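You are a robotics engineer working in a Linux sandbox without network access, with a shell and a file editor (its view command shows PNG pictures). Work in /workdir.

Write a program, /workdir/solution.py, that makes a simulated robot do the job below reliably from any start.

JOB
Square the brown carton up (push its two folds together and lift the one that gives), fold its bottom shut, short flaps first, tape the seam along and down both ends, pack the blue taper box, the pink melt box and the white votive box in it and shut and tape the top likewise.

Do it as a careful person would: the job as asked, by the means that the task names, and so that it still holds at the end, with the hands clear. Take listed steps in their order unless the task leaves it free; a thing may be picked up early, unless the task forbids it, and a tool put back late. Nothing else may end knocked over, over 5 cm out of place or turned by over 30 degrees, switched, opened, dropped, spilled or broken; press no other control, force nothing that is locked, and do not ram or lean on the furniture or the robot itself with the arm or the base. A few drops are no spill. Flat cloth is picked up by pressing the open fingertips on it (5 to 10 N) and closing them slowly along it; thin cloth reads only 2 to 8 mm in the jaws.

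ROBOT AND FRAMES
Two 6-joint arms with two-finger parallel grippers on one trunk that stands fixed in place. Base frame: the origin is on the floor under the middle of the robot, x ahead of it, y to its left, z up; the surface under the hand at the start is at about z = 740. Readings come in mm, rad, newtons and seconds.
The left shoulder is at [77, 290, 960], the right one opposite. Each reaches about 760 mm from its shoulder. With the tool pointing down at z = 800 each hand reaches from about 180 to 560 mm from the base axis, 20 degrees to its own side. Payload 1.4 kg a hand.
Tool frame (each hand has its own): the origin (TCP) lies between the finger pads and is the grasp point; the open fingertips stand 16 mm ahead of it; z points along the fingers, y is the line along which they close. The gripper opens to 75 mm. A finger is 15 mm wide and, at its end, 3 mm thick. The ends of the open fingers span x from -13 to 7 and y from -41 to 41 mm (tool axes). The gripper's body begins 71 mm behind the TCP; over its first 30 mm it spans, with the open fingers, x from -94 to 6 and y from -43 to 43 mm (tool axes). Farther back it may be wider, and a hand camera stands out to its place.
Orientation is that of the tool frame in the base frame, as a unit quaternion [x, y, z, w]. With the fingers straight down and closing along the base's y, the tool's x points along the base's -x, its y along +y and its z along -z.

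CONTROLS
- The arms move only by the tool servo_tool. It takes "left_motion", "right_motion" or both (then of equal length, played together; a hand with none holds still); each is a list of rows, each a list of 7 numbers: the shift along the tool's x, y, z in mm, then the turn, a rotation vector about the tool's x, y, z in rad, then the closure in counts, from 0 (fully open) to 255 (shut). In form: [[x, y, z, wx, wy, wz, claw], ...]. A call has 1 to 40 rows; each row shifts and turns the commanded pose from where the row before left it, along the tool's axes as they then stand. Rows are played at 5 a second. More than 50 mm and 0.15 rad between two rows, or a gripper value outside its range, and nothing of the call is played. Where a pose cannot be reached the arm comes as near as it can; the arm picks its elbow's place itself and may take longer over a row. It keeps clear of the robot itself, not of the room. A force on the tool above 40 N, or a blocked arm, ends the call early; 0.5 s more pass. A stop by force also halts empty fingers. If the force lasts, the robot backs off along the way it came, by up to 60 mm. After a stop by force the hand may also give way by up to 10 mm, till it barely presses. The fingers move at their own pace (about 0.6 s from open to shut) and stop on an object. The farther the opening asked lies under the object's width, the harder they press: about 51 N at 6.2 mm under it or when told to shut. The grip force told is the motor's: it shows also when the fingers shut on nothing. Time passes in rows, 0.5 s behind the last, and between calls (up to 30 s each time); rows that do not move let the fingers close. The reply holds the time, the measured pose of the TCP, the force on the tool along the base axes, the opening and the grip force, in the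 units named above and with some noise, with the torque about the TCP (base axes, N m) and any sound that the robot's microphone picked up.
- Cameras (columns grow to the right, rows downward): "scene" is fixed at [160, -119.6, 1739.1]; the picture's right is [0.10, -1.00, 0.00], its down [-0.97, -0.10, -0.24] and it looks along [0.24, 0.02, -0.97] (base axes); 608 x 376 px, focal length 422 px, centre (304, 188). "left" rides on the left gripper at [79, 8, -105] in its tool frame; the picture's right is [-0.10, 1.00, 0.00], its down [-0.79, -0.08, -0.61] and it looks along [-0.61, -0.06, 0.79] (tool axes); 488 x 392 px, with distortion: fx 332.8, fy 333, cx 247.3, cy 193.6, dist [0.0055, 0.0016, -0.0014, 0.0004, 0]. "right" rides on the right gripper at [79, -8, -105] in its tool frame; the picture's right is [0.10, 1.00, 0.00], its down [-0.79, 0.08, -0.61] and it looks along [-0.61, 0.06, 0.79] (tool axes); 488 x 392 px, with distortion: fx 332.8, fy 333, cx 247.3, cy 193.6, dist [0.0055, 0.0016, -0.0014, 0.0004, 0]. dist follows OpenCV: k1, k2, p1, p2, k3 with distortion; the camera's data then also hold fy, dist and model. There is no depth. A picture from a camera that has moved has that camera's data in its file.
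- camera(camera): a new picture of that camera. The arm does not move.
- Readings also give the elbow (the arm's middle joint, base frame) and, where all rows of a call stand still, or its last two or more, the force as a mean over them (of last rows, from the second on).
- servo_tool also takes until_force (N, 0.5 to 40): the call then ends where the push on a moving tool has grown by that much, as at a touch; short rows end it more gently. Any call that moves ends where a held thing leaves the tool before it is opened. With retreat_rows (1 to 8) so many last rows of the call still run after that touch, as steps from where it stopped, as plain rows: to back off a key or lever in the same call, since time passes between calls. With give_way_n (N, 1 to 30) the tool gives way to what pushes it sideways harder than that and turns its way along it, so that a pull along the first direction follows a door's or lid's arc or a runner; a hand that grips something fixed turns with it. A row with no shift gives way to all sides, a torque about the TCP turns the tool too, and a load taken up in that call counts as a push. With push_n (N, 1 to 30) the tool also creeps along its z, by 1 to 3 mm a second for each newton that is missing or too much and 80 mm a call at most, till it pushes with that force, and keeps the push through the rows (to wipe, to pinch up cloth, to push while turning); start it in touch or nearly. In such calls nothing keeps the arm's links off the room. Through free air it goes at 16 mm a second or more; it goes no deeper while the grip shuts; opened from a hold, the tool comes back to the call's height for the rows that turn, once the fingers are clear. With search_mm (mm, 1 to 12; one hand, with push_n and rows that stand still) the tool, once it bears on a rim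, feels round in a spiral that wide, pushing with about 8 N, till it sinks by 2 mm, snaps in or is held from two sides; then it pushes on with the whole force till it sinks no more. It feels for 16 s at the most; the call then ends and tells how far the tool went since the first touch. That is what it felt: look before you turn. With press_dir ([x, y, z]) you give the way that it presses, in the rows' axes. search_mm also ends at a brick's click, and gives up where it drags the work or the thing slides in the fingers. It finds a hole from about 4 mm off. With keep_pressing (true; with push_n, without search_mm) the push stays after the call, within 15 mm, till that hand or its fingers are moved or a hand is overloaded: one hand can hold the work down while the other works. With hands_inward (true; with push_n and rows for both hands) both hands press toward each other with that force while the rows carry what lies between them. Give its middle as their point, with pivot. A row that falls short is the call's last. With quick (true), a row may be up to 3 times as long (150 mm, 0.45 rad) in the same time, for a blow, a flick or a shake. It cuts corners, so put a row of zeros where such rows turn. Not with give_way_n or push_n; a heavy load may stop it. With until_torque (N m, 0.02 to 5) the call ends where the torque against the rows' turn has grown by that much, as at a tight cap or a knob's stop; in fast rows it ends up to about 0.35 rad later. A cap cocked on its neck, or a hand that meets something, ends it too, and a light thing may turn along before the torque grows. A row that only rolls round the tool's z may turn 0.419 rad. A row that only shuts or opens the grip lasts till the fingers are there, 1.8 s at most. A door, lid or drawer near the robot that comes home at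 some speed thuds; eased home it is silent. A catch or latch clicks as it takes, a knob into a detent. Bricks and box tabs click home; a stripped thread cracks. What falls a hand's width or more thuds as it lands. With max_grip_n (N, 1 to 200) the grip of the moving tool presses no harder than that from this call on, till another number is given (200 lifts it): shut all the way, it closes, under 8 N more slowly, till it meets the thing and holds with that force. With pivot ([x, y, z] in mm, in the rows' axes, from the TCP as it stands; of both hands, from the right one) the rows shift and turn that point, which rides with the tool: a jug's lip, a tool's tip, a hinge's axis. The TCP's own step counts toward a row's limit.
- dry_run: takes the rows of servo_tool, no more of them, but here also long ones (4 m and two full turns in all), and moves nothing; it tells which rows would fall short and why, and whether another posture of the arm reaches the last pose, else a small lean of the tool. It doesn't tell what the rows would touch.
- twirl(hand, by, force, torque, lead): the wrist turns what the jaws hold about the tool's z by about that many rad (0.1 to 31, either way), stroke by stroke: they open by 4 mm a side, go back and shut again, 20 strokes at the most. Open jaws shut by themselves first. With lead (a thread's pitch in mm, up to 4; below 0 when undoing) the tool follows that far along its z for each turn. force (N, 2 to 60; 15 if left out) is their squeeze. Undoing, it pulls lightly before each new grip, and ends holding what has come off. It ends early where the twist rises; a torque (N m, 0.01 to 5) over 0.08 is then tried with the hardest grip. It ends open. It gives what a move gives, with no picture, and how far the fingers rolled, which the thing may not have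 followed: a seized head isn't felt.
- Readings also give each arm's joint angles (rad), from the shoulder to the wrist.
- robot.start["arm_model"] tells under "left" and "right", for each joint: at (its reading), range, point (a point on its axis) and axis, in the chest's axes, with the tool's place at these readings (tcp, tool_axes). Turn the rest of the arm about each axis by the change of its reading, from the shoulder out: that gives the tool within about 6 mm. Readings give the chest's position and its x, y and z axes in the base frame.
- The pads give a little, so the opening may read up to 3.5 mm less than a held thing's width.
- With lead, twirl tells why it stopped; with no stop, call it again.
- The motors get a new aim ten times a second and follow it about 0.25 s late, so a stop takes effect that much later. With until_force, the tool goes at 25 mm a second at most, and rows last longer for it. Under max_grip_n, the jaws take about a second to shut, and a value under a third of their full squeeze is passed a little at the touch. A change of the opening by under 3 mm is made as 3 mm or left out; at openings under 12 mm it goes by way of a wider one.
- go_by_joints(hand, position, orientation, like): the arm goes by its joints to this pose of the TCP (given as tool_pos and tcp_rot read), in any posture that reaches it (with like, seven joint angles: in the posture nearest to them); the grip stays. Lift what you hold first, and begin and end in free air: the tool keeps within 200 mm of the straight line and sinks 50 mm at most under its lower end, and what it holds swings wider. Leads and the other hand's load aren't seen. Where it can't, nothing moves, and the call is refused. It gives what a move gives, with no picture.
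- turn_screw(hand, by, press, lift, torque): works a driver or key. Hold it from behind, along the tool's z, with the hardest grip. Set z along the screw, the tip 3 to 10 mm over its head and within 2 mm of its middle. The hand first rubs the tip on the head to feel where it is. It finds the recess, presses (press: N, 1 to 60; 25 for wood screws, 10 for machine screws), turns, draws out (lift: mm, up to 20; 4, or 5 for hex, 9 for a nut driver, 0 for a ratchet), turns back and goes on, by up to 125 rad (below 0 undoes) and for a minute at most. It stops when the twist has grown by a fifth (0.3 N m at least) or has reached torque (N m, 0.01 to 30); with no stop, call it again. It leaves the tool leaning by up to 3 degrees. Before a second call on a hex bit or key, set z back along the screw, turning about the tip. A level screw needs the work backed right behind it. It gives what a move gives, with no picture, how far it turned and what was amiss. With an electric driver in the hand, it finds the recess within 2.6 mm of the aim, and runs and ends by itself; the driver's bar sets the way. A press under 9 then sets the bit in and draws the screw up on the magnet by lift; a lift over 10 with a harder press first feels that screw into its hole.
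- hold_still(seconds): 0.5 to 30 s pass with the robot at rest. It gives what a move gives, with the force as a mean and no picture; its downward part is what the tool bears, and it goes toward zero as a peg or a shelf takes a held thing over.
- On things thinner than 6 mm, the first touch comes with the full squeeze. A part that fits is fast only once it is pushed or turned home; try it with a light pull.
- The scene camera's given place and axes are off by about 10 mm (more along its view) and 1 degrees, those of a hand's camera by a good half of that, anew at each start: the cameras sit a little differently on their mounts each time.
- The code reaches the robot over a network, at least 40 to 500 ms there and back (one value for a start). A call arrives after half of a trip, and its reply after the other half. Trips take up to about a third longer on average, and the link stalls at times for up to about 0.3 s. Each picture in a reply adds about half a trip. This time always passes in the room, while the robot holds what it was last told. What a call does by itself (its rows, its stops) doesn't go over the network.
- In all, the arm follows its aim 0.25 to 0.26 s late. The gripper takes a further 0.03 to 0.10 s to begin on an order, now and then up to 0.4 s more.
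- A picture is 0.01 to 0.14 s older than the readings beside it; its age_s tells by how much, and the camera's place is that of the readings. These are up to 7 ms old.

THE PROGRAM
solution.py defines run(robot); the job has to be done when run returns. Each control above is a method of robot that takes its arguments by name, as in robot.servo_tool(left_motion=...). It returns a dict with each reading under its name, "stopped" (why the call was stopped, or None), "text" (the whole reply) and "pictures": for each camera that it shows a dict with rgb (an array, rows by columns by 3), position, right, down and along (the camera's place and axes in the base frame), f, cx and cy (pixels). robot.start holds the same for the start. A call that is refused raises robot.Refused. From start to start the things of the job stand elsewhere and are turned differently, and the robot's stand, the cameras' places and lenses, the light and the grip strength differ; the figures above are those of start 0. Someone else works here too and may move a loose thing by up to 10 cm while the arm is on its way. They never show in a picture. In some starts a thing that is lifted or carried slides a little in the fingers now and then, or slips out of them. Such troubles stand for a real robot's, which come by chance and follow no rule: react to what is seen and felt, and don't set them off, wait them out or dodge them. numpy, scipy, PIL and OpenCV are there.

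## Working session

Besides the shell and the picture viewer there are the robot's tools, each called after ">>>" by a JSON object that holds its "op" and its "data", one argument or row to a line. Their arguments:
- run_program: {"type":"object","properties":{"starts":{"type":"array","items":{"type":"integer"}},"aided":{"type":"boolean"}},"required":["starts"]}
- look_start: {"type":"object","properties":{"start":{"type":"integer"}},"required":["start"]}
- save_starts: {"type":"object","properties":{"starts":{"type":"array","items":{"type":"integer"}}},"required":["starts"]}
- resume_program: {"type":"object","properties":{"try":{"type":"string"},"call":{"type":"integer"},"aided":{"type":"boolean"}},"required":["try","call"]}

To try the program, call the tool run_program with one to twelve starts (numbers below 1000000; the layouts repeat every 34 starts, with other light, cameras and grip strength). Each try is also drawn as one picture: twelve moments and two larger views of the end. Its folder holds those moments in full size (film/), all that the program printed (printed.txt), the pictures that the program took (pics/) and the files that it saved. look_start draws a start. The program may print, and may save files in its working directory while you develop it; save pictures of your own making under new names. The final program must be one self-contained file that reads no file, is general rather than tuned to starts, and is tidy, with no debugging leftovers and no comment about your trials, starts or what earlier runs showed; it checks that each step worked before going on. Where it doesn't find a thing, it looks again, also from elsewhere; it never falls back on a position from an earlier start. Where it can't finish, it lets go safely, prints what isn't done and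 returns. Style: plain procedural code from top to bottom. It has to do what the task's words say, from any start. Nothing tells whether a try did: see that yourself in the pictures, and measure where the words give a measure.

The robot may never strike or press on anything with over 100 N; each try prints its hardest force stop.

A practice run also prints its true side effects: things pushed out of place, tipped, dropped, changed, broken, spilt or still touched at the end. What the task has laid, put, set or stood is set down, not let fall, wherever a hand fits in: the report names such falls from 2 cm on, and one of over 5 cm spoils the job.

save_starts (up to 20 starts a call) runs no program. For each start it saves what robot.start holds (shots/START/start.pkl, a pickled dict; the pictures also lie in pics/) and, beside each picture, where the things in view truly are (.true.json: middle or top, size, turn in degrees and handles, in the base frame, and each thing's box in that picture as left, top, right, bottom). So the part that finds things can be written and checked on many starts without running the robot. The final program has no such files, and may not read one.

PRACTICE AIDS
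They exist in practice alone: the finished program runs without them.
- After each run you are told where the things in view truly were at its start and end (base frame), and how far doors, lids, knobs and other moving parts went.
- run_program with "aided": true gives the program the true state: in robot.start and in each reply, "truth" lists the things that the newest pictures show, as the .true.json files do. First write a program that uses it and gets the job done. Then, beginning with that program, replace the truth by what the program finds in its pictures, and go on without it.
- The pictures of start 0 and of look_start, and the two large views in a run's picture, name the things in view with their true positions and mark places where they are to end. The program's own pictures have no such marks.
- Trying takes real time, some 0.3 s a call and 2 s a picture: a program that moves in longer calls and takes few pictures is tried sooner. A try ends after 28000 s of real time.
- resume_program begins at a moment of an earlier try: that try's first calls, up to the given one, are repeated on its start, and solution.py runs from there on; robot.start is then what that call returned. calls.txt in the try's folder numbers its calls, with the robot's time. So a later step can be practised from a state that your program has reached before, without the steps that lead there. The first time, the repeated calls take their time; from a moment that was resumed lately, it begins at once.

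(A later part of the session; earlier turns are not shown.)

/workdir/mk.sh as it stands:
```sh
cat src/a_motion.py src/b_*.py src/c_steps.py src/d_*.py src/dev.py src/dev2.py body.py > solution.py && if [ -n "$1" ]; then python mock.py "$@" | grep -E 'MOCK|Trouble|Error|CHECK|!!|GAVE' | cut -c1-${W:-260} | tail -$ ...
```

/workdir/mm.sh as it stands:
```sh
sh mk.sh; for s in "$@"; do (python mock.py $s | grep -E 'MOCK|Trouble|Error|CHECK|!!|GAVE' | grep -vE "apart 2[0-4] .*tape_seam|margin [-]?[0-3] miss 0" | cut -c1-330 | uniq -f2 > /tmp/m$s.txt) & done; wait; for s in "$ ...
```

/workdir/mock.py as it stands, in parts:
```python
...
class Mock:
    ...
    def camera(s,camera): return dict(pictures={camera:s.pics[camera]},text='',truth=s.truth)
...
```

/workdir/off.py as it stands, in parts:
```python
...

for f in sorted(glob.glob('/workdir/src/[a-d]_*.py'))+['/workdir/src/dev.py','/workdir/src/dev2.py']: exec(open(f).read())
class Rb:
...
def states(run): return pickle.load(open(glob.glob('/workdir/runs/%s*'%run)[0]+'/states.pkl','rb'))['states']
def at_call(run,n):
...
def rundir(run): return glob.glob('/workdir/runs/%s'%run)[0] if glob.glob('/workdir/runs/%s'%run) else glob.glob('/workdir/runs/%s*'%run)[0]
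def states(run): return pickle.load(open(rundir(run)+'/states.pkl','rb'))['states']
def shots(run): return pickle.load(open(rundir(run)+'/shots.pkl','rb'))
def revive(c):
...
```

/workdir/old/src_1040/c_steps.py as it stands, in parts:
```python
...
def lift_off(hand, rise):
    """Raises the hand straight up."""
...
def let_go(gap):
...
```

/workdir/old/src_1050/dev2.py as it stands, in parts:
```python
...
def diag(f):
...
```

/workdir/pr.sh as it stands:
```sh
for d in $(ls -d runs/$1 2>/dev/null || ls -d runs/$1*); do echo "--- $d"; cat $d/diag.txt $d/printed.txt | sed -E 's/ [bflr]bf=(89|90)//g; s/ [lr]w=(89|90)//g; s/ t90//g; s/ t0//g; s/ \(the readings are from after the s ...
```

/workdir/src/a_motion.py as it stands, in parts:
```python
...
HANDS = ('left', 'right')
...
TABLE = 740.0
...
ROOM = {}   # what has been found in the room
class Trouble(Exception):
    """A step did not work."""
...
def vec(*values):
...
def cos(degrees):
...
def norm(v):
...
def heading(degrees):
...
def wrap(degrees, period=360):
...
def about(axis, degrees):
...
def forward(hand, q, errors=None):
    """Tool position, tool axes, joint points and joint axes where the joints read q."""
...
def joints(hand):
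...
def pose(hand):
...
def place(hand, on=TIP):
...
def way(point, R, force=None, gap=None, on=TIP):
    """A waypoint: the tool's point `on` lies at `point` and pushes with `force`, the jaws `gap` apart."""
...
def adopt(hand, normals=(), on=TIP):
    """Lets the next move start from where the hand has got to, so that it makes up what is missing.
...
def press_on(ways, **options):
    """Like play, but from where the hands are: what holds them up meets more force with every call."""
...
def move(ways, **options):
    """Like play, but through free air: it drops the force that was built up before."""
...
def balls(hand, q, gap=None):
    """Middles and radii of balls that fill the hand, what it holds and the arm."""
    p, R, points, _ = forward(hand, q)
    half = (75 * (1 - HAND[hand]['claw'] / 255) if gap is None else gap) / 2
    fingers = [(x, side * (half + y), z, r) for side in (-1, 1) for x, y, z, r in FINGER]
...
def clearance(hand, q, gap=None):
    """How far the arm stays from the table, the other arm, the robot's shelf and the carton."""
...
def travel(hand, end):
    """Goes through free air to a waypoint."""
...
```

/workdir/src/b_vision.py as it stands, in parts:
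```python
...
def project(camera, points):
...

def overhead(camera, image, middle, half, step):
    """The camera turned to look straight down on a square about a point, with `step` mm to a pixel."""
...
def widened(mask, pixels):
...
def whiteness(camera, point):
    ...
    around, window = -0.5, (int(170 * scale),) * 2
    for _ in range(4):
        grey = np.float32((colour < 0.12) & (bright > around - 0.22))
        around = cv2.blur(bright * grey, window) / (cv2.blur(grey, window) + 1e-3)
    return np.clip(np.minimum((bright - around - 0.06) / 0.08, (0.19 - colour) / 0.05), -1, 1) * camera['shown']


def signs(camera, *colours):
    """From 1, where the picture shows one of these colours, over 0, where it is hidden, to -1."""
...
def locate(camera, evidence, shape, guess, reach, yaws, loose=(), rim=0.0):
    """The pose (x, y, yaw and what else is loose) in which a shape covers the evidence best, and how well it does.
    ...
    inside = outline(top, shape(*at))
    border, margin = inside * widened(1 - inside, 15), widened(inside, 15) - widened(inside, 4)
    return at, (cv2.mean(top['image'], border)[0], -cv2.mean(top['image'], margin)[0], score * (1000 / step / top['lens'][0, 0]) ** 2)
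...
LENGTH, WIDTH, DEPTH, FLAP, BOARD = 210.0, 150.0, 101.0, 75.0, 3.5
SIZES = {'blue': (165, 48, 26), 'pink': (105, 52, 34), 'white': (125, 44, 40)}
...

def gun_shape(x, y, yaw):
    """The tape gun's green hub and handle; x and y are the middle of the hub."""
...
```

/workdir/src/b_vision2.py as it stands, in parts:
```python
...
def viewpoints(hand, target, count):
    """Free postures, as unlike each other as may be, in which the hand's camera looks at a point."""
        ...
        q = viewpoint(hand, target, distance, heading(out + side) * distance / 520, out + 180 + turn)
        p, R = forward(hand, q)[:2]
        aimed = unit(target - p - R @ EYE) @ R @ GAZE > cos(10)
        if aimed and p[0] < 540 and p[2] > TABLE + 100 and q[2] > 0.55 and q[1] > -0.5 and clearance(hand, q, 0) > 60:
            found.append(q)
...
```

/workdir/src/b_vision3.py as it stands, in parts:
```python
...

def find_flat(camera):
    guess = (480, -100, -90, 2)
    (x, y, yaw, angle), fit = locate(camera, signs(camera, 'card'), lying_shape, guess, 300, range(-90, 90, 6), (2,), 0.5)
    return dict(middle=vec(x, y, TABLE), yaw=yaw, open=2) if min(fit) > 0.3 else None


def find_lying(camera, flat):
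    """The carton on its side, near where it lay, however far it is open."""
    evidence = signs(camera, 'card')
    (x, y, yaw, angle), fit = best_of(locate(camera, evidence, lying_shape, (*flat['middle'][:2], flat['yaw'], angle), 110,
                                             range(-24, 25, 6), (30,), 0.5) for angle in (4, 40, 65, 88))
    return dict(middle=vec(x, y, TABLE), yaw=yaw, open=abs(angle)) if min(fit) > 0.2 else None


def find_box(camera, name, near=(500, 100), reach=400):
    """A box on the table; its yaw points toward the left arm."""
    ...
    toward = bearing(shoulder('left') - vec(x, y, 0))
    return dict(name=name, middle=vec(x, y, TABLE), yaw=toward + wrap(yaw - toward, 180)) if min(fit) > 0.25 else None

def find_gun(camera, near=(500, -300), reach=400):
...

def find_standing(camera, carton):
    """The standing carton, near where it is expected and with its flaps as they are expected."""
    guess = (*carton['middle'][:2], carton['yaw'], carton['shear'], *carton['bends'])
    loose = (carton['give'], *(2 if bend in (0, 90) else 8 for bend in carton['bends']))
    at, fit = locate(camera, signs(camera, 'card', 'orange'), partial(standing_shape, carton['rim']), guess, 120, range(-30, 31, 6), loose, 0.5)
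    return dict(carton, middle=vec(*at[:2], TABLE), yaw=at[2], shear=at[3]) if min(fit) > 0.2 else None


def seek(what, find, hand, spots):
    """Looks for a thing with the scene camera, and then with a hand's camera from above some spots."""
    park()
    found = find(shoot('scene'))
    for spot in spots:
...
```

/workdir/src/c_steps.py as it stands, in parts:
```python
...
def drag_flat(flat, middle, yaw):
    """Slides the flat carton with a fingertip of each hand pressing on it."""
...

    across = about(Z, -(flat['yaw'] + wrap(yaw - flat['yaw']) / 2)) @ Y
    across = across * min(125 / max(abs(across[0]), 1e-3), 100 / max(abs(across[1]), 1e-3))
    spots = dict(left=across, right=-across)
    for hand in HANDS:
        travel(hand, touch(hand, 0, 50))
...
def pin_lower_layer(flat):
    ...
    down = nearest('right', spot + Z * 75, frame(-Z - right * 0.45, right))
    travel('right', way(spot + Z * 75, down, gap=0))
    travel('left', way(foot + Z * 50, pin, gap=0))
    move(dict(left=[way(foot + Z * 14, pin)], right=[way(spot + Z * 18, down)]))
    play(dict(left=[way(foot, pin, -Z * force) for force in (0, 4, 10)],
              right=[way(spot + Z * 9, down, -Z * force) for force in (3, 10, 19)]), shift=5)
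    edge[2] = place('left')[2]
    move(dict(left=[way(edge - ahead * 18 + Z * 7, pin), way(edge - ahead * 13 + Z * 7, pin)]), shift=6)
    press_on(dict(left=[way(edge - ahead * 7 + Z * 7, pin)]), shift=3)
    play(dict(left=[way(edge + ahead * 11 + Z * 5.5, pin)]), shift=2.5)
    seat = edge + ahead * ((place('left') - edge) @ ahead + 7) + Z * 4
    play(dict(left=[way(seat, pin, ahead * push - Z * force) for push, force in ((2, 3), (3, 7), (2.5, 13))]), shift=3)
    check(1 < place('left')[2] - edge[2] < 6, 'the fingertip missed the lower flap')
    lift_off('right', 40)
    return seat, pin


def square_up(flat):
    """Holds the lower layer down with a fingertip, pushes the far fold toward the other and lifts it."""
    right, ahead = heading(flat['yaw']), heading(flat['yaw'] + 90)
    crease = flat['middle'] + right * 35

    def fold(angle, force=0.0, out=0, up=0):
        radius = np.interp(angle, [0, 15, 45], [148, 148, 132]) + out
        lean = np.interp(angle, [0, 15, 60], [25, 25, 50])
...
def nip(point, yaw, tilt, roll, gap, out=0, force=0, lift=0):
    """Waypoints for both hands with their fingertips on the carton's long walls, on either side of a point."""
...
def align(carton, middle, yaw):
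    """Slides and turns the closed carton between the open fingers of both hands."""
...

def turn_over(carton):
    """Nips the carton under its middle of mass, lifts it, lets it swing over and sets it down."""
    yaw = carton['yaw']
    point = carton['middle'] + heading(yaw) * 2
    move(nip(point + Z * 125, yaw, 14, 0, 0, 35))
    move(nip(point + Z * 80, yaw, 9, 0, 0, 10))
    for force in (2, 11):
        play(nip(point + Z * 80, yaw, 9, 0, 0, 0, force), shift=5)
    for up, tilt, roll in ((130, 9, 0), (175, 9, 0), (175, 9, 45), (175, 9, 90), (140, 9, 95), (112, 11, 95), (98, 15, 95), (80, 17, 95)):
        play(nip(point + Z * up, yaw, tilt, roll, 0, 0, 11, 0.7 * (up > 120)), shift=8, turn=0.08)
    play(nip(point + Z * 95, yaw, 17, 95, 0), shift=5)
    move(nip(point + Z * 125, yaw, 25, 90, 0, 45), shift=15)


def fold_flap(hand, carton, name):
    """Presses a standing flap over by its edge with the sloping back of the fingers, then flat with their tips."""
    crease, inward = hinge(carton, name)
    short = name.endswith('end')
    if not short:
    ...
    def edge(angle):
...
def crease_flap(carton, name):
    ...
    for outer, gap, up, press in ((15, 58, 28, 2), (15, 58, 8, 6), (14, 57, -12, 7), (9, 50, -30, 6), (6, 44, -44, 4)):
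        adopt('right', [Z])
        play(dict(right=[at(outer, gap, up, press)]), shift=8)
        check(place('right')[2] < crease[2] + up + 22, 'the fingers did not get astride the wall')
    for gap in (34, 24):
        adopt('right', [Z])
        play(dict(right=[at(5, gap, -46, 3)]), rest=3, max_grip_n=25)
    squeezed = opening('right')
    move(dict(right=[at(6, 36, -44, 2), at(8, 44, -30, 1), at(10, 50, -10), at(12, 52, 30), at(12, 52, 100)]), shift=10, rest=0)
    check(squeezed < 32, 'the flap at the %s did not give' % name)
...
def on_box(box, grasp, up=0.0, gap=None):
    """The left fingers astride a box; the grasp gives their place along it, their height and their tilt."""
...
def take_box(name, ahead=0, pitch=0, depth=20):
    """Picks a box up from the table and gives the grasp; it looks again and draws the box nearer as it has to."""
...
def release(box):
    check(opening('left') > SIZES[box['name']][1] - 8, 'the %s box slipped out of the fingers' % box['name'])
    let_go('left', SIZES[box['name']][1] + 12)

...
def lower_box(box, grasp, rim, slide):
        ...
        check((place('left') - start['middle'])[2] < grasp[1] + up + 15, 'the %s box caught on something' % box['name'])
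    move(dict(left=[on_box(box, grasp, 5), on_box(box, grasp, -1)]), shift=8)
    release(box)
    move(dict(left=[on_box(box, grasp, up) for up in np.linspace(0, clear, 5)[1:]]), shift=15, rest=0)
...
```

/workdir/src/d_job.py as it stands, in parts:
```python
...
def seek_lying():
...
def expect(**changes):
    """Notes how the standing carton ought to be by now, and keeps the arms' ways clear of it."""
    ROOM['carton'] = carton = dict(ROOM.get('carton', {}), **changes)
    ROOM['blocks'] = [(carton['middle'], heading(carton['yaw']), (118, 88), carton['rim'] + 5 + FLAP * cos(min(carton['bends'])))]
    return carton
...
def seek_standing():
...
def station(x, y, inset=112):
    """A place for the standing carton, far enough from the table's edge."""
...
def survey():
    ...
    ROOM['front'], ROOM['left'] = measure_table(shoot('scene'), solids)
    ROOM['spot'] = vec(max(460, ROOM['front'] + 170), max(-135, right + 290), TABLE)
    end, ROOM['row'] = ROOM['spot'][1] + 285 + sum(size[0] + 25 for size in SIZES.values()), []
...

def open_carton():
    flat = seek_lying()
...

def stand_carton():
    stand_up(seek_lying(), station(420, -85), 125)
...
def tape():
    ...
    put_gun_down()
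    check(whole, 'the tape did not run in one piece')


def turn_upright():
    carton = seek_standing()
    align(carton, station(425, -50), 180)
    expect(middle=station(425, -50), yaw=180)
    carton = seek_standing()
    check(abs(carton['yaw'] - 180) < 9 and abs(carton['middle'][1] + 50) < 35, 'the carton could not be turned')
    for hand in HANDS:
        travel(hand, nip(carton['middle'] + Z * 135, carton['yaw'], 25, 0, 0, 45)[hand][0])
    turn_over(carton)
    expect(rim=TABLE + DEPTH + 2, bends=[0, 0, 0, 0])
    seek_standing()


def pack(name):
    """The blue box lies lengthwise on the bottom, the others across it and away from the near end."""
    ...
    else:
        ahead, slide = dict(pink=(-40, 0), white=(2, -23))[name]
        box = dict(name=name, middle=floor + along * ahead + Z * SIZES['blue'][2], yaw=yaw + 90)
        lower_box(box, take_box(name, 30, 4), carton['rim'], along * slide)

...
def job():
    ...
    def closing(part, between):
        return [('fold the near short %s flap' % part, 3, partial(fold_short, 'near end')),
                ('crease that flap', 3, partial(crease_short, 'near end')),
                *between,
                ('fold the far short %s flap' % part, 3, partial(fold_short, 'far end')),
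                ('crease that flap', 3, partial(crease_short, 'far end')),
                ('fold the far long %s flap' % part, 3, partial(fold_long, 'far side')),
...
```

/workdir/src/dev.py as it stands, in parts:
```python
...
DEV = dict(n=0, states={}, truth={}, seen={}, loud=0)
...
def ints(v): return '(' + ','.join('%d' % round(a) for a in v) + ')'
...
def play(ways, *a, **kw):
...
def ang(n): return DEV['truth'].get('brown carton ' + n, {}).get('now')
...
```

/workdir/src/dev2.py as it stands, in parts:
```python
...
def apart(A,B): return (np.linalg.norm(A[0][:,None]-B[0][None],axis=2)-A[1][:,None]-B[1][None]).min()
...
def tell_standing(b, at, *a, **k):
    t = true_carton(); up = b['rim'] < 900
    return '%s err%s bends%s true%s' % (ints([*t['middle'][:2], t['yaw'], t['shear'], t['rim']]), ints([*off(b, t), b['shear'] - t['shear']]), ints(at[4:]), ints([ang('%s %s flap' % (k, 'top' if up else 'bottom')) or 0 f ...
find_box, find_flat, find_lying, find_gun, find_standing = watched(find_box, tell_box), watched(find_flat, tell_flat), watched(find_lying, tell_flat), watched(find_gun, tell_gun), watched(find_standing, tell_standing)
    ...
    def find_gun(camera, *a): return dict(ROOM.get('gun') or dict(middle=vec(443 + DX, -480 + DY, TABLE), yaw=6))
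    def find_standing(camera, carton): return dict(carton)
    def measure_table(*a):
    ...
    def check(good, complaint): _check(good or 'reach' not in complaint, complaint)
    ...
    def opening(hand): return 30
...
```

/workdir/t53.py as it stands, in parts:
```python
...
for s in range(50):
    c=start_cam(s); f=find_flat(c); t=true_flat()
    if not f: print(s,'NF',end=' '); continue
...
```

```bash
cd /workdir; sed -i 's/(bright - around - 0.06) \/ 0.08/(bright - around - 0.04) \/ 0.07/' src/b_vision.py; python t52.py | cut -c1-1100 | sed -E 's/\([0-9,-]+\) err//g' | tail -5
sed -i "s/c=start_cam(s); f=find_flat(c); t=true_flat()/c=start_cam(s); f=find_flat(c)\n    if 'brown carton' not in DEV['truth']: continue\n    t=true_flat()/" t53.py; python t53.py
cat > t54.py <<'E'
exec(open('off.py').read())
import collections
F=collections.defaultdict(list); say=lambda *a,**k:None
for d in sorted(glob.glob('runs/090_start*')):
    r=d.split('/')[-1]; k=0
    for c in shots(r):
        by=c['by']
        if c['name']=='scene' and 'seek_box' in by and k==0:
            k=1; c=revive(c)
            for n in ('blue','pink'): find_box(c,n); F[n].append(DEV['fits'][0][1][:2])
            find_gun(c); F['gun'].append(DEV['fits'][0][1][:2]); find_flat(c); F['flat'].append(DEV['fits'][0][1][:2])
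        elif c['name']=='left' and 'take_box' in by and 'seek' not in by:
            c=revive(c)
            for n in ('blue','pink'):
                if norm(c['reading'][1][:2]-ROOM[n]['middle'][:2])<70: find_box(c,n,ROOM[n]['middle'],110); F['H'+n].append(DEV['fits'][0][1][:2])
        elif c['name']=='scene' and 'seek_standing' in by:
            c=revive(c); find_standing(c,ROOM['carton']); F['standing'].append(DEV['fits'][0][1][:2])
for k,v in F.items(): v=np.array(v)*100; print(k,len(v),np.percentile(v,[0,20,50],axis=0).T.round(),np.sort(v.sum(1))[:4].round())
E
python t54.py | tr -d '\n' | sed 's/\]\([a-zA-Z]\)/]\n\1/g'
```

```text
start33  (0,0,0) fit(83,98)H (-6,2,-1) fit(52,98)H (-4,1,-4) fit(29,41)H (-3,4,-1) fit(64,99)H (-3,4,0) fit(63,97)H (-3,4,0) fit(62,97)H (-2,6,-1) fit(62,96)
start4  (0,4,0) fit(89,100)
start7  (2,0,0) fit(81,100)H (-5,2,0) fit(62,87)
start8  (-1,1,0) fit(80,100)H (-4,-2,-2) fit(42,100)H (-4,-2,-2) fit(36,100)
0 (-10,-4,0)(76,98) 1 (-19,0,0)(86,100) 2 (-9,-4,0)(77,100) 3 (-4,-14,0)(86,99) 4 (8,9,0)(90,100) 5 (-4,0,0)(78,88) 6 (-8,-18,-1)(72,100) 7 (17,-17,1)(83,100) 8 (-187,-270,52)(77,70) 9 (-9,3,0)(81,97) 10 (12,-15,-1)(87,98) 11 (13,-19,0)(87,95) 12 (36,2,0)(85,90) 13 (-545,255,-13)(82,57) 14 (14,-7,0)(93,99) 15 (12,2,0)(88,100) 16 (-2,5,1)(81,100) 17 (-6,-2,-1)(80,98) 18 (-18,10,0)(82,97) 19 (-18,-13,0)(86,94) 20 (4,7,1)(67,99) 21 (-10,0,1)(69,100) 22 (-8,9,1)(81,98) 23 NF(75,18) 24 NF(91,9) 25 (23,16,1)(94,60) 26 (-20,5,0)(81,99) 27 (502,-25,-60)(67,46) 28 (161,-273,-66)(64,48) 29 (-14,-22,0)(79,99) 30 (0,-28,0)(86,100) 31 (-10,-9,0)(84,97) 32 (15,-6,-1)(84,100) 33 (-10,14,-1)(79,99) 34 (116,-196,-25)(31,66) 35 (387,-88,33)(86,41) 36 (-11,-10,0)(85,100) 37 (4,-5,0)(92,93) 38 (-33,7,1)(80,97) 39 (-31,2,1)(81,100) 40 (5,-18,0)(77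,99) 41 (15,0,1)(84,100) 42 (-197,-39,51)(89,52) 43 (-1,16,-1)(86,100) 44 (3,-19,0)(83,98) 45 (-12,4,1)(81,99) 46 (-26,15,2)(85,75) 47 (-15,10,0)(79,97) 48 (-9,-5,0)(87,99) 49 (99,-363,79)(64,46) 
0 NF 1 68/1 | 3 82/12 | 4 76/1 | 5 NF 6 NF 7 114/5 | 10 76/1 | 11 81/8 | 12 NF 13 NF 15 33/9 | 16 NF 17 169/20 | 18 67/0 | 20 NF 21 NF 22 NF 23 62/13 | 24 NF 25 259/1 | 26 70/1 | 27 83/2 | 28 58/6 | 31 38/1 | 34 NF 35 NF 37 94/3 | 38 90/1 | 39 78/0 | 40 NF 41 87/12 | 45 94/1 | 47 NF 49 NF blue 12 [[ 43.  52.  53.] [100. 100. 100.]] [143. 151. 151. 152.]
pink 12 [[ 80.  87.  90.] [ 97.  99. 100.]] [180. 184. 185. 185.]
gun 12 [[ 29.  38.  42.] [ 76. 100. 100.]] [119. 129. 130. 137.]
flat 12 [[26. 33. 42.] [81. 95. 98.]] [112. 124. 124. 128.]
Hpink 13 [[ 66.  77.  83.] [ 76.  95. 100.]] [142. 174. 177. 177.]
Hblue 13 [[37. 48. 52.] [82. 88. 96.]] [119. 139. 142. 143.]
standing 60 [[-12.  37.  45.] [ 59.  84.  97.]] [54. 55. 57. 64.]
```

```bash
cd /workdir; python - <<'E'
def sub(f,a,b,n=1):
    s=open(f).read(); assert s.count(a)>=1,(f,a); open(f,'w').write(s.replace(a,b,n))
def between(f,a,b,new):
    s=open(f).read(); i=s.index(a); j=s.index(b,i); open(f,'w').write(s[:i]+new+s[j:])
V='src/b_vision.py'; W='src/b_vision3.py'; C='src/c_steps.py'; D='src/d_job.py'
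sub(V,"border, margin = inside * widened(1 - inside, 15), widened(inside, 15) - widened(inside, 4)","border, margin = (widened(part, 15) - widened(part, 4) for part in (1 - inside, inside))")
sub(V,"def overhead(",'''def sample(camera, image, points):
    """The image's values at a grid of points in the room."""
    return cv2.remap(np.float32(image), np.float32(project(camera, points)), None, cv2.INTER_LINEAR)


def overhead(''')
between(W,"def find_flat(camera):","def find_lying",'''def find_flat(camera):
    """The flat carton. The slits between its upper flaps lie off its middle, which tells its two ways round apart."""
    def slits(turn):
        grid = heading(turn) * np.arange(-44, -15)[:, None, None] + heading(turn + 90) * np.r_[-115:-60:3, 60:115:3][:, None]
        bright = sample(camera, camera['tint'][..., 0], vec(x, y, TABLE + 9) + grid).mean(axis=1)
        return np.median(bright) - bright.min()

    evidence = signs(camera, 'card', 'orange')
    (x, y, yaw, _), fit = locate(camera, evidence, lying_shape, (480, -100, -90, 2), 300, range(-90, 90, 6), (2,), 0.5)
    return dict(middle=vec(x, y, TABLE), yaw=wrap(max(yaw, yaw + 180, key=slits)), open=2) if min(fit) > 0.3 else None


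''')
sub(W,"    evidence = signs(camera, 'card')\n    (x, y, yaw, angle)","    evidence = signs(camera, 'card', 'orange')\n    (x, y, yaw, angle)")
sub(W,"open=abs(angle)) if min(fit) > 0.2","open=abs(angle)) if min(fit) > 0.3")
sub(W,"    return dict(name=name, middle=vec(x, y, TABLE), yaw=toward + wrap(yaw - toward, 180)) if min(fit) > 0.25 else None",
"    sure = min(fit) > 0.25 and (name != 'white' or reach < 200 or fit[0] + fit[1] > 1.55)\n    return dict(name=name, middle=vec(x, y, TABLE), yaw=toward + wrap(yaw - toward, 180)) if sure else None")
between(W,"def find_standing","def seek(",'''def find_standing(camera, carton):
    """The standing carton, near where it is expected and with its flaps as expected, and the share of its top seam under tape."""
    guess = (*carton['middle'][:2], carton['yaw'], carton['shear'], *carton['bends'])
    loose = (carton['give'], *(2 if bend in (0, 90) else 8 for bend in carton['bends']))
    (x, y, yaw, shear, *_), fit = locate(camera, signs(camera, 'card', 'orange'), partial(standing_shape, carton['rim']),
                                         guess, 120, range(-30, 31, 6), loose, 0.5)
    seam = heading(yaw) * np.arange(-95, 96, 5)[:, None, None] + heading(yaw + 90) * np.arange(-12, 13, 3)[:, None]
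    tape = sample(camera, signs(camera, 'orange'), vec(x, y, height_of(carton)) + seam).mean(axis=1) > 0
    return dict(carton, middle=vec(x, y, TABLE), yaw=yaw, shear=shear, tape=tape.mean()) if min(fit) > 0.3 else None


''')
sub(V,"def gun_shape(",'''def height_of(carton):
    return carton['rim'] + BOARD + FLAP * cos(min(carton['bends']))


def gun_shape(''')
sub(D,"carton['rim'] + 5 + FLAP * cos(min(carton['bends'])))]","height_of(carton) + 2)]")
# drag
sub(C,'''    across = about(Z, -(flat['yaw'] + wrap(yaw - flat['yaw']) / 2)) @ Y
    across = across * min(125 / max(abs(across[0]), 1e-3), 100 / max(abs(across[1]), 1e-3))
    spots = dict(left=across, right=-across)
''','''    halfway = about(Z, -(flat['yaw'] + wrap(yaw - flat['yaw']) / 2))
    nearer = np.clip(min(flat['middle'][0], middle[0]) - 370, 0, 50)
    spots = {hand: np.clip(halfway @ vec(-nearer, side, 0), (-150, -100, 0), (150, 100, 0)) for hand, side in zip(HANDS, (125, -125))}
''')
between(C,"    travel('right', way(spot + Z * 75, down, gap=0))","def square_up",'''    travel('left', way(foot + Z * 50, pin, gap=0))
    travel('right', way(spot + Z * 75, down, gap=0))
    move(dict(left=[way(foot + Z * 14, pin)], right=[way(spot + Z * 18, down)]))
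    play(dict(left=[way(foot, pin, -Z * force) for force in (0, 4, 10)],
              right=[way(spot + Z * 9, down, -Z * force) for force in (3, 10, 19)]), shift=5)
    edge[2], height = place('left')[2], 8
    for _ in range(4):
        move(dict(left=[way(edge - ahead * back + Z * height, pin) for back in (18, 13)]), shift=6)
        press_on(dict(left=[way(edge - ahead * 7 + Z * height, pin)]), shift=3)
        play(dict(left=[way(edge + ahead * 11 + Z * height, pin)]), shift=2.5)
        seat = edge + ahead * ((place('left') - edge) @ ahead + 7) + Z * 4
        play(dict(left=[way(seat, pin, ahead * push - Z * force) for push, force in ((2, 3), (3, 7), (2.5, 13))]), shift=3)
        level_found = place('left')[2] - edge[2]
        if 1.6 < level_found < 6:
            lift_off('right', 40)
            return seat, pin
        height += -3 if level_found > 4 else 2
        move(dict(left=[way(place('left') + Z * 3 - ahead * 3, pin), way(edge - ahead * 22 + Z * 14, pin)]), shift=6)
    raise Trouble('the fingertip missed the lower flap')


''')
between(C,"def turn_over(carton):","def fold_flap",'''def turn_over(carton):
    """Nips the carton near its middle of mass, lifts it, rolls it over and sets it down."""
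    def at(up, tilt, roll, out=0, force=0):
        return nip(carton['middle'] + Z * up, carton['yaw'], tilt, roll, 0, out, force, 0.7 * (up > 110 and force > 0))

    for hand in HANDS:
        travel(hand, at(140, 30, -98, 45)[hand][0])
    move(at(102, 30, -98, 10))
    for force in (2, 11):
        play(at(102, 30, -98, 0, force), shift=5)
    for step in ((140, 22, -98), (170, 12, -90), (170, 12, -45), (170, 12, 0), (170, 12, 45), (160, 13, 66),
                 (120, 18, 72), (90, 24, 78), (74, 26, 80)):
        play(at(*step, 0, 11), shift=8, turn=0.08, rest=0)
    play(at(78, 26, 80), shift=5)
    move(at(125, 28, 75, 45), shift=15)


''')
sub(C,"""    for gap in (34, 24):
        adopt('right', [Z])
        play(dict(right=[at(5, gap, -46, 3)]), rest=3, max_grip_n=25)
    squeezed = opening('right')
""","""    adopt('right', [Z])
    play(dict(right=[at(3, 34, -46, 3)]), rest=3, max_grip_n=25)
    squeezed = grip('right', 24, 25)
""")
sub(C,"let_go('left', SIZES[box['name']][1] + 12)","let_go('left', SIZES[box['name']][1] + 10)")
sub(C,"""    move(dict(left=[on_box(box, grasp, 5), on_box(box, grasp, -1)]), shift=8)
""","""    for _ in range(4):
        if (on_box(box, grasp)[0] - pose('left')[0]) @ slide > 2.5 * norm(slide):
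            press_on(dict(left=[on_box(box, grasp, 5)]), shift=6)
    move(dict(left=[on_box(box, grasp, -1)]), shift=8)
""")
between(D,"def open_carton():","def stand_carton",'''def lay_out():
    """Drags the carton, while it lies about flat, to where both hands can work on it."""
    for _ in range(5):
        flat = seek_lying()
        off, turn = flat['middle'] - ROOM['spot'], wrap(-93 - flat['yaw'])
        if flat['open'] > 30 or (abs(off[0]) < 14 and abs(off[1]) < 25 and abs(turn) < 7):
            return flat
        yaw = flat['yaw'] + np.clip(turn, -60, 60)
        drag_flat(flat, ROOM['spot'], yaw)
        ROOM['flat'] = dict(flat, middle=ROOM['spot'], yaw=yaw)
    raise Trouble('the carton did not follow the fingers')


def open_carton():
    flat = lay_out()
    if flat['open'] < 72:
        square_up(flat)
        check(seek_lying()['open'] > 72, 'the carton did not stay open')


''')
sub(D,"max(460, ROOM['front'] + 170)","max(468, ROOM['front'] + 165)")
between(D,"def turn_upright():","def pack(",'''def turn_upright():
    middle = station(425, -40)
    if seek_standing()['tape'] > 0.5:
        expect(rim=TABLE + DEPTH + FLAP, bends=[90] * 4)
        align(seek_standing(), middle, 180)
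        expect(middle=middle, yaw=180)
        carton = seek_standing()
        check(abs(carton['yaw'] - 180) < 9 and abs(carton['middle'][1] - middle[1]) < 25, 'the carton could not be turned')
        expect(rim=TABLE + DEPTH + 2, bends=[0] * 4)
        turn_over(carton)
        check(seek_standing()['tape'] < 0.5, 'the carton did not roll over')


''')
sub(D,"dict(pink=(-40, 0), white=(2, -23))","dict(pink=(-44, -4), white=(0, -25))")
sub(D,"take_box(name, 30, 4), carton","take_box(name, 30, 4, 15), carton")
sub(D,"('crease that flap', 3, partial(crease_short, 'near end'))","('crease that flap', 5, partial(crease_short, 'near end'))")
sub(D,"('crease that flap', 3, partial(crease_short, 'far end'))","('crease that flap', 5, partial(crease_short, 'far end'))")
sub(D,"    check(whole, 'the tape did not run in one piece')","    check(seek_standing()['tape'] > 0.85 and whole, 'the tape did not run in one piece')")
sub('src/dev2.py',"def find_standing(camera, carton): return dict(carton)","def find_standing(camera, carton): return dict(carton, tape=float(carton['bends'][0] == 90))")
sub('src/dev.py',"    return '%s err%s bends%s true%s' % (","    return 'tape%d ' % (b['tape'] * 100) * (b['tape'] > 0) + '%s err%s true%s' % (")
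sub('src/dev.py',", ints(at[4:]), ints([ang(",", ints([ang(")
E
cat >> t54.py <<'E'
E
sed -i "s/c=revive(c); find_standing(c,ROOM\['carton'\]); F/c=revive(c); f=find_standing(c,ROOM['carton']); f and f['tape'] and print(r,c['n'],'%.2f'%f['tape'],end='; '); F/" t54.py
python t54.py | tr -d '\n' | sed 's/\]\([a-zA-Z]\)/]\n\1/g'; echo; G='body|blocked' W=200 sh pr.sh 090_start0 | head -4;  G='#2[2-4][0-9]' W=200 sh pr.sh 090_start20 | head -12
```

```text
090_start27 332 1.00; 090_start27 337 1.00; 090_start27 349 1.00; 090_start27 369 0.03; 090_start33 333 1.00; 090_start33 341 1.00; 090_start33 355 1.00; 090_start33 403 0.03; 090_start33 419 0.03; 090_start7 213 0.03; 090_start7 335 1.00; 090_start7 343 1.00; 090_start7 357 1.00; blue 12 [[ 74.  75.  78.] [100. 100. 100.]] [174. 174. 175. 177.]
pink 12 [[ 97.  99. 100.] [ 97.  99. 100.]] [196. 197. 198. 198.]
gun 12 [[ 64.  69.  76.] [ 76. 100. 100.]] [142. 164. 168. 173.]
flat 12 [[37. 47. 57.] [80. 89. 97.]] [122. 136. 140. 143.]
Hpink 13 [[ 83. 100. 100.] [ 76.  95. 100.]] [159. 191. 194. 196.]
Hblue 13 [[60. 71. 76.] [82. 88. 96.]] [142. 157. 161. 166.]
standing 60 [[-2. 51. 65.] [59. 84. 97.]] [65. 66. 66. 70.]
--- runs/090_start0
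   #26 get_bearings:1429 right hand out of reach, approached as far as the arm can: row 24 (row 24: the arm would meet the robot's body; short by 3.0 mm and 0.087 rad)
--- runs/090_start20
#222 s lying  (528,-105,-101,84) err(73,-15,-1,-33) fit(50,45)
#239 s lying  (592,-6,-117,17) err(2,-1,1,-1) fit(63,97)
!! #239 square the carton up: the carton did not stay open open_carton:1468
#242 s lying  (592,-6,-117,17) err(2,-2,1,-2) fit(63,97)Traceback (most recent call last):
  File "<stdin>", line 153, in <module>
  File "<stdin>", line 2, in sub
AssertionError: ('src/dev.py', "    return '%s err%s bends%s true%s' % (")
```

```bash
cd /workdir; time sh mm.sh 0 12 4 9
```

```text
-- 0
MOCK deviations {'within_reach': 14, 'take_box': 0, 'lay_box': 0, 'hook_box': 12, 'drag_flat': 5, 'pin_lower_layer': 0, 'lift_off': 11, 'fold_flap': 23, 'crease_flap': 17, 'carry': 8, 'steady': 0, 'align': 20, 'turn_over': 0, 'lower_box': 14, 'shove_contents': 5}
MOCK END, time 1259
-- 12
MOCK deviations {'within_reach': 72, 'take_box': 7, 'lay_box': 0, 'hook_box': 49, 'drag_flat': 27, 'pin_lower_layer': 0, 'lift_off': 12, 'fold_flap': 25, 'crease_flap': 21, 'carry': 10, 'steady': 0, 'align': 22, 'turn_over': 0, 'lower_box': 16, 'shove_contents': 9}
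MOCK END, time 1312
-- 4
MOCK deviations {'within_reach': 55, 'take_box': 10, 'lay_box': 1, 'hook_box': 42, 'drag_flat': 9, 'pin_lower_layer': 7, 'lift_off': 12, 'fold_flap': 25, 'crease_flap': 21, 'carry': 10, 'steady': 0, 'align': 22, 'turn_over': 0, 'lower_box': 16, 'shove_contents': 9}
MOCK END, time 1278
-- 9
true_carton:1775 <- contents:1810 <- after:1882 <- stages:1752 <- stages:1879 <- body:1890 <- run:1766 KeyError('brown carton')
MOCK END, time 810
real	0m54.522s
user	1m47.506s
sys	0m0.466s
```

```bash
cd /workdir; grep -n "bends%s" src/dev.py src/dev2.py | cut -c1-60; python - <<'E'
def sub(f,a,b,n=1):
    s=open(f).read(); assert s.count(a)>=1,(f,a); open(f,'w').write(s.replace(a,b,n))
f='src/dev2.py'
sub(f,"    return '%s err%s bends%s true%s' % (","    return 'tape%d ' % (b['tape'] * 100) * (b['tape'] > 0.1) + '%s err%s true%s' % (")
sub(f,", ints(at[4:]), ints([ang(",", ints([ang(")
sub('src/b_vision3.py',"open=2) if min(fit) > 0.3","open=2) if min(fit) > 0.2")
sub('src/b_vision3.py',"open=abs(angle)) if min(fit) > 0.3","open=abs(angle)) if min(fit) > 0.2")
E
sed -i "s/def find_standing(camera, carton): return dict(carton, tape=float(carton\['bends'\]\[0\] == 90))/def find_standing(camera, carton): return dict(carton, tape=float(carton['bends'][0] == 90))/" src/dev2.py
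sh mk.sh; DEVS="crease_flap fold_flap lower_box align" python mock.py 0 | grep MOCK | awk '{s=$4; gsub(/[()]/,"",s); split(s,a,","); if (a[1]^2+a[2]^2+a[3]^2>100) print $2,$3,$4}' | uniq | awk 'NR%2' | head -40 | paste -sd' ' | cut -c1-1800
python - <<'E'
exec(open('/workdir/off.py').read())
for r in ('090_start0','090_start26'):
    st=states(r); k=min(k for k in st if k>=26) if r.endswith('t0') else None
    for l in open(rundir(r)+'/diag.txt'):
        if 'body' in l:
            n=int(l.split()[0][1:]); at_call(r,n+1); print(r,n,ints(np.degrees(joints('right'))),ints(pose('right')[0]),clearance('right',joints('right')))
            at_call(r,n+5); print('  then',ints(np.degrees(joints('right'))),ints(pose('right')[0]))
E
```

```text
src/dev2.py:47:    return '%s err%s bends%s true%s' % (ints(
fold_flap (375,-21,1018) (-10,1,1) crease_flap (333,-35,1012) (-3,-16,0) crease_flap (438,-184,1012) (5,-17,0) fold_flap (466,-17,1002) (-17,0,1) fold_flap (450,-38,990) (-17,-1,1) fold_flap (430,-64,974) (-18,-2,1) fold_flap (418,-82,944) (-17,-3,1) fold_flap (439,-63,916) (-13,-2,2) fold_flap (446,-53,961) (-17,-2,2) fold_flap (364,-153,1026) (11,4,-1) align (508,-3,880) (17,-3,-2) align (508,-3,880) (17,-3,-2) align (491,-25,855) (14,-2,-2) align (484,-35,855) (13,-2,-2) lower_box (366,-31,957) (0,-13,0) lower_box (408,18,963) (0,-14,0) fold_flap (466,-17,953) (-12,-1,1) fold_flap (450,-38,917) (-11,-1,1) fold_flap (430,-64,901) (-12,-2,1) fold_flap (418,-82,871) (-11,-3,1) fold_flap (447,-49,948) (-14,-1,2) END, time 1259
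090_start0 26 (82,12,119,80,140,-37) (228,-136,984) 59.677761717211865
  then (-51,-18,147,73,39,15) (206,-265,963)
090_start26 28 (72,-19,146,47,144,-48) (252,-201,963) 59.912109643413004
  then (-27,-19,145,48,37,48) (266,-234,963)
```

```bash
cd /workdir; python - <<'E'
def sub(f,a,b,n=1):
    s=open(f).read(); assert s.count(a)>=1,(f,a); open(f,'w').write(s.replace(a,b,n))
f='src/b_vision2.py'
sub(f,"        p, R = forward(hand, q)[:2]\n        aimed","        p, R, points, _ = forward(hand, q)\n        aimed")
sub(f,"if aimed and p[0] < 540 and p[2] > TABLE + 100 and q[2] > 0.55 and q[1] > -0.5 and clearance(hand, q, 0) > 60:",
"if aimed and p[0] < 540 and p[2] > TABLE + 100 and points[3][0] > 150 and q[1] > -0.5 and clearance(hand, q, 0) > 50:")
E
cat > t55.py <<'E'
exec(open('off.py').read())
at_call('090_start0',10)
for t in ((400,-200),(330,-100),(560,-300),(520,-50),(600,-150)):
    print(t,[[ints(np.degrees(q[[0,2]])) for q in viewpoints(h,vec(*t,TABLE),6)] for h in HANDS])
E
python t55.py | tr -d "' "; sh mm.sh 26 13
```

```text
(400,-200)[[(55,30),(55,122),(76,30),(33,119),(21,37),(59,30)],[(7,80),(33,156),(-49,121),(-7,80),(31,119),(0,156)]]
(330,-100)[[(45,119),(55,46),(43,78),(22,140),(25,55),(67,62)],[(34,147),(2,128),(-33,126),(12,84),(52,122),(18,159)]]
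(560,-300)[[(74,30),(50,67),(37,30),(63,30),(36,30),(51,67)],[(-11,54),(-1,142),(5,47),(-32,138),(-34,59),(2,110)]]
(520,-50)[[(73,46),(62,125),(33,30),(10,30),(13,125),(48,98)],[(21,42),(-5,73),(12,95),(0,95),(-1,134),(-10,62)]]
(600,-150)[[(71,30),(39,96),(27,30),(56,30),(23,30),(40,96)],[(15,131),(-4,54),(0,84),(-4,35),(-24,61),(-4,108)]]
-- 26
MOCK deviations {'within_reach': 4, 'take_box': 5, 'lay_box': 0, 'drag_flat': 8, 'pin_lower_layer': 0, 'lift_off': 11, 'fold_flap': 23, 'crease_flap': 17, 'carry': 8, 'steady': 0, 'align': 20, 'turn_over': 0, 'lower_box': 14, 'shove_contents': 5}
MOCK END, time 1270
-- 13
MOCK deviations {'within_reach': 56, 'take_box': 0, 'lay_box': 0, 'hook_box': 43, 'drag_flat': 14, 'pin_lower_layer': 0, 'lift_off': 12, 'fold_flap': 25, 'crease_flap': 21, 'carry': 10, 'steady': 0, 'align': 22, 'turn_over': 0, 'lower_box': 16, 'shove_contents': 9}
MOCK END, time 1285
```

```bash
cd /workdir; sed -i 's/and points\[3\]\[0\] > 150 and q\[1\] > -0.5 and/and points[3][0] > 150 and q[2] > 0.55 and q[1] > -0.5 and/' src/b_vision2.py; python t55.py | tr -d "' " | cut -c1-75; sh mk.sh
```

```text
(400,-200)[[(54,76),(42,69),(75,46),(39,95),(21,37),(57,122)],[(7,80),(33,1
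(330,-100)[[(45,119),(55,46),(43,78),(22,140),(25,55),(67,62)],[(34,147),(2
(560,-300)[[(50,67),(70,102),(63,34),(19,38),(31,102),(60,98)],[(-11,54),(-
(520,-50)[[(36,86),(62,125),(75,56),(-1,56),(38,128),(49,35)],[(21,42),(-5,
(600,-150)[[(29,118),(54,55),(64,119),(25,44),(0,55),(40,96)],[(15,131),(-4
```

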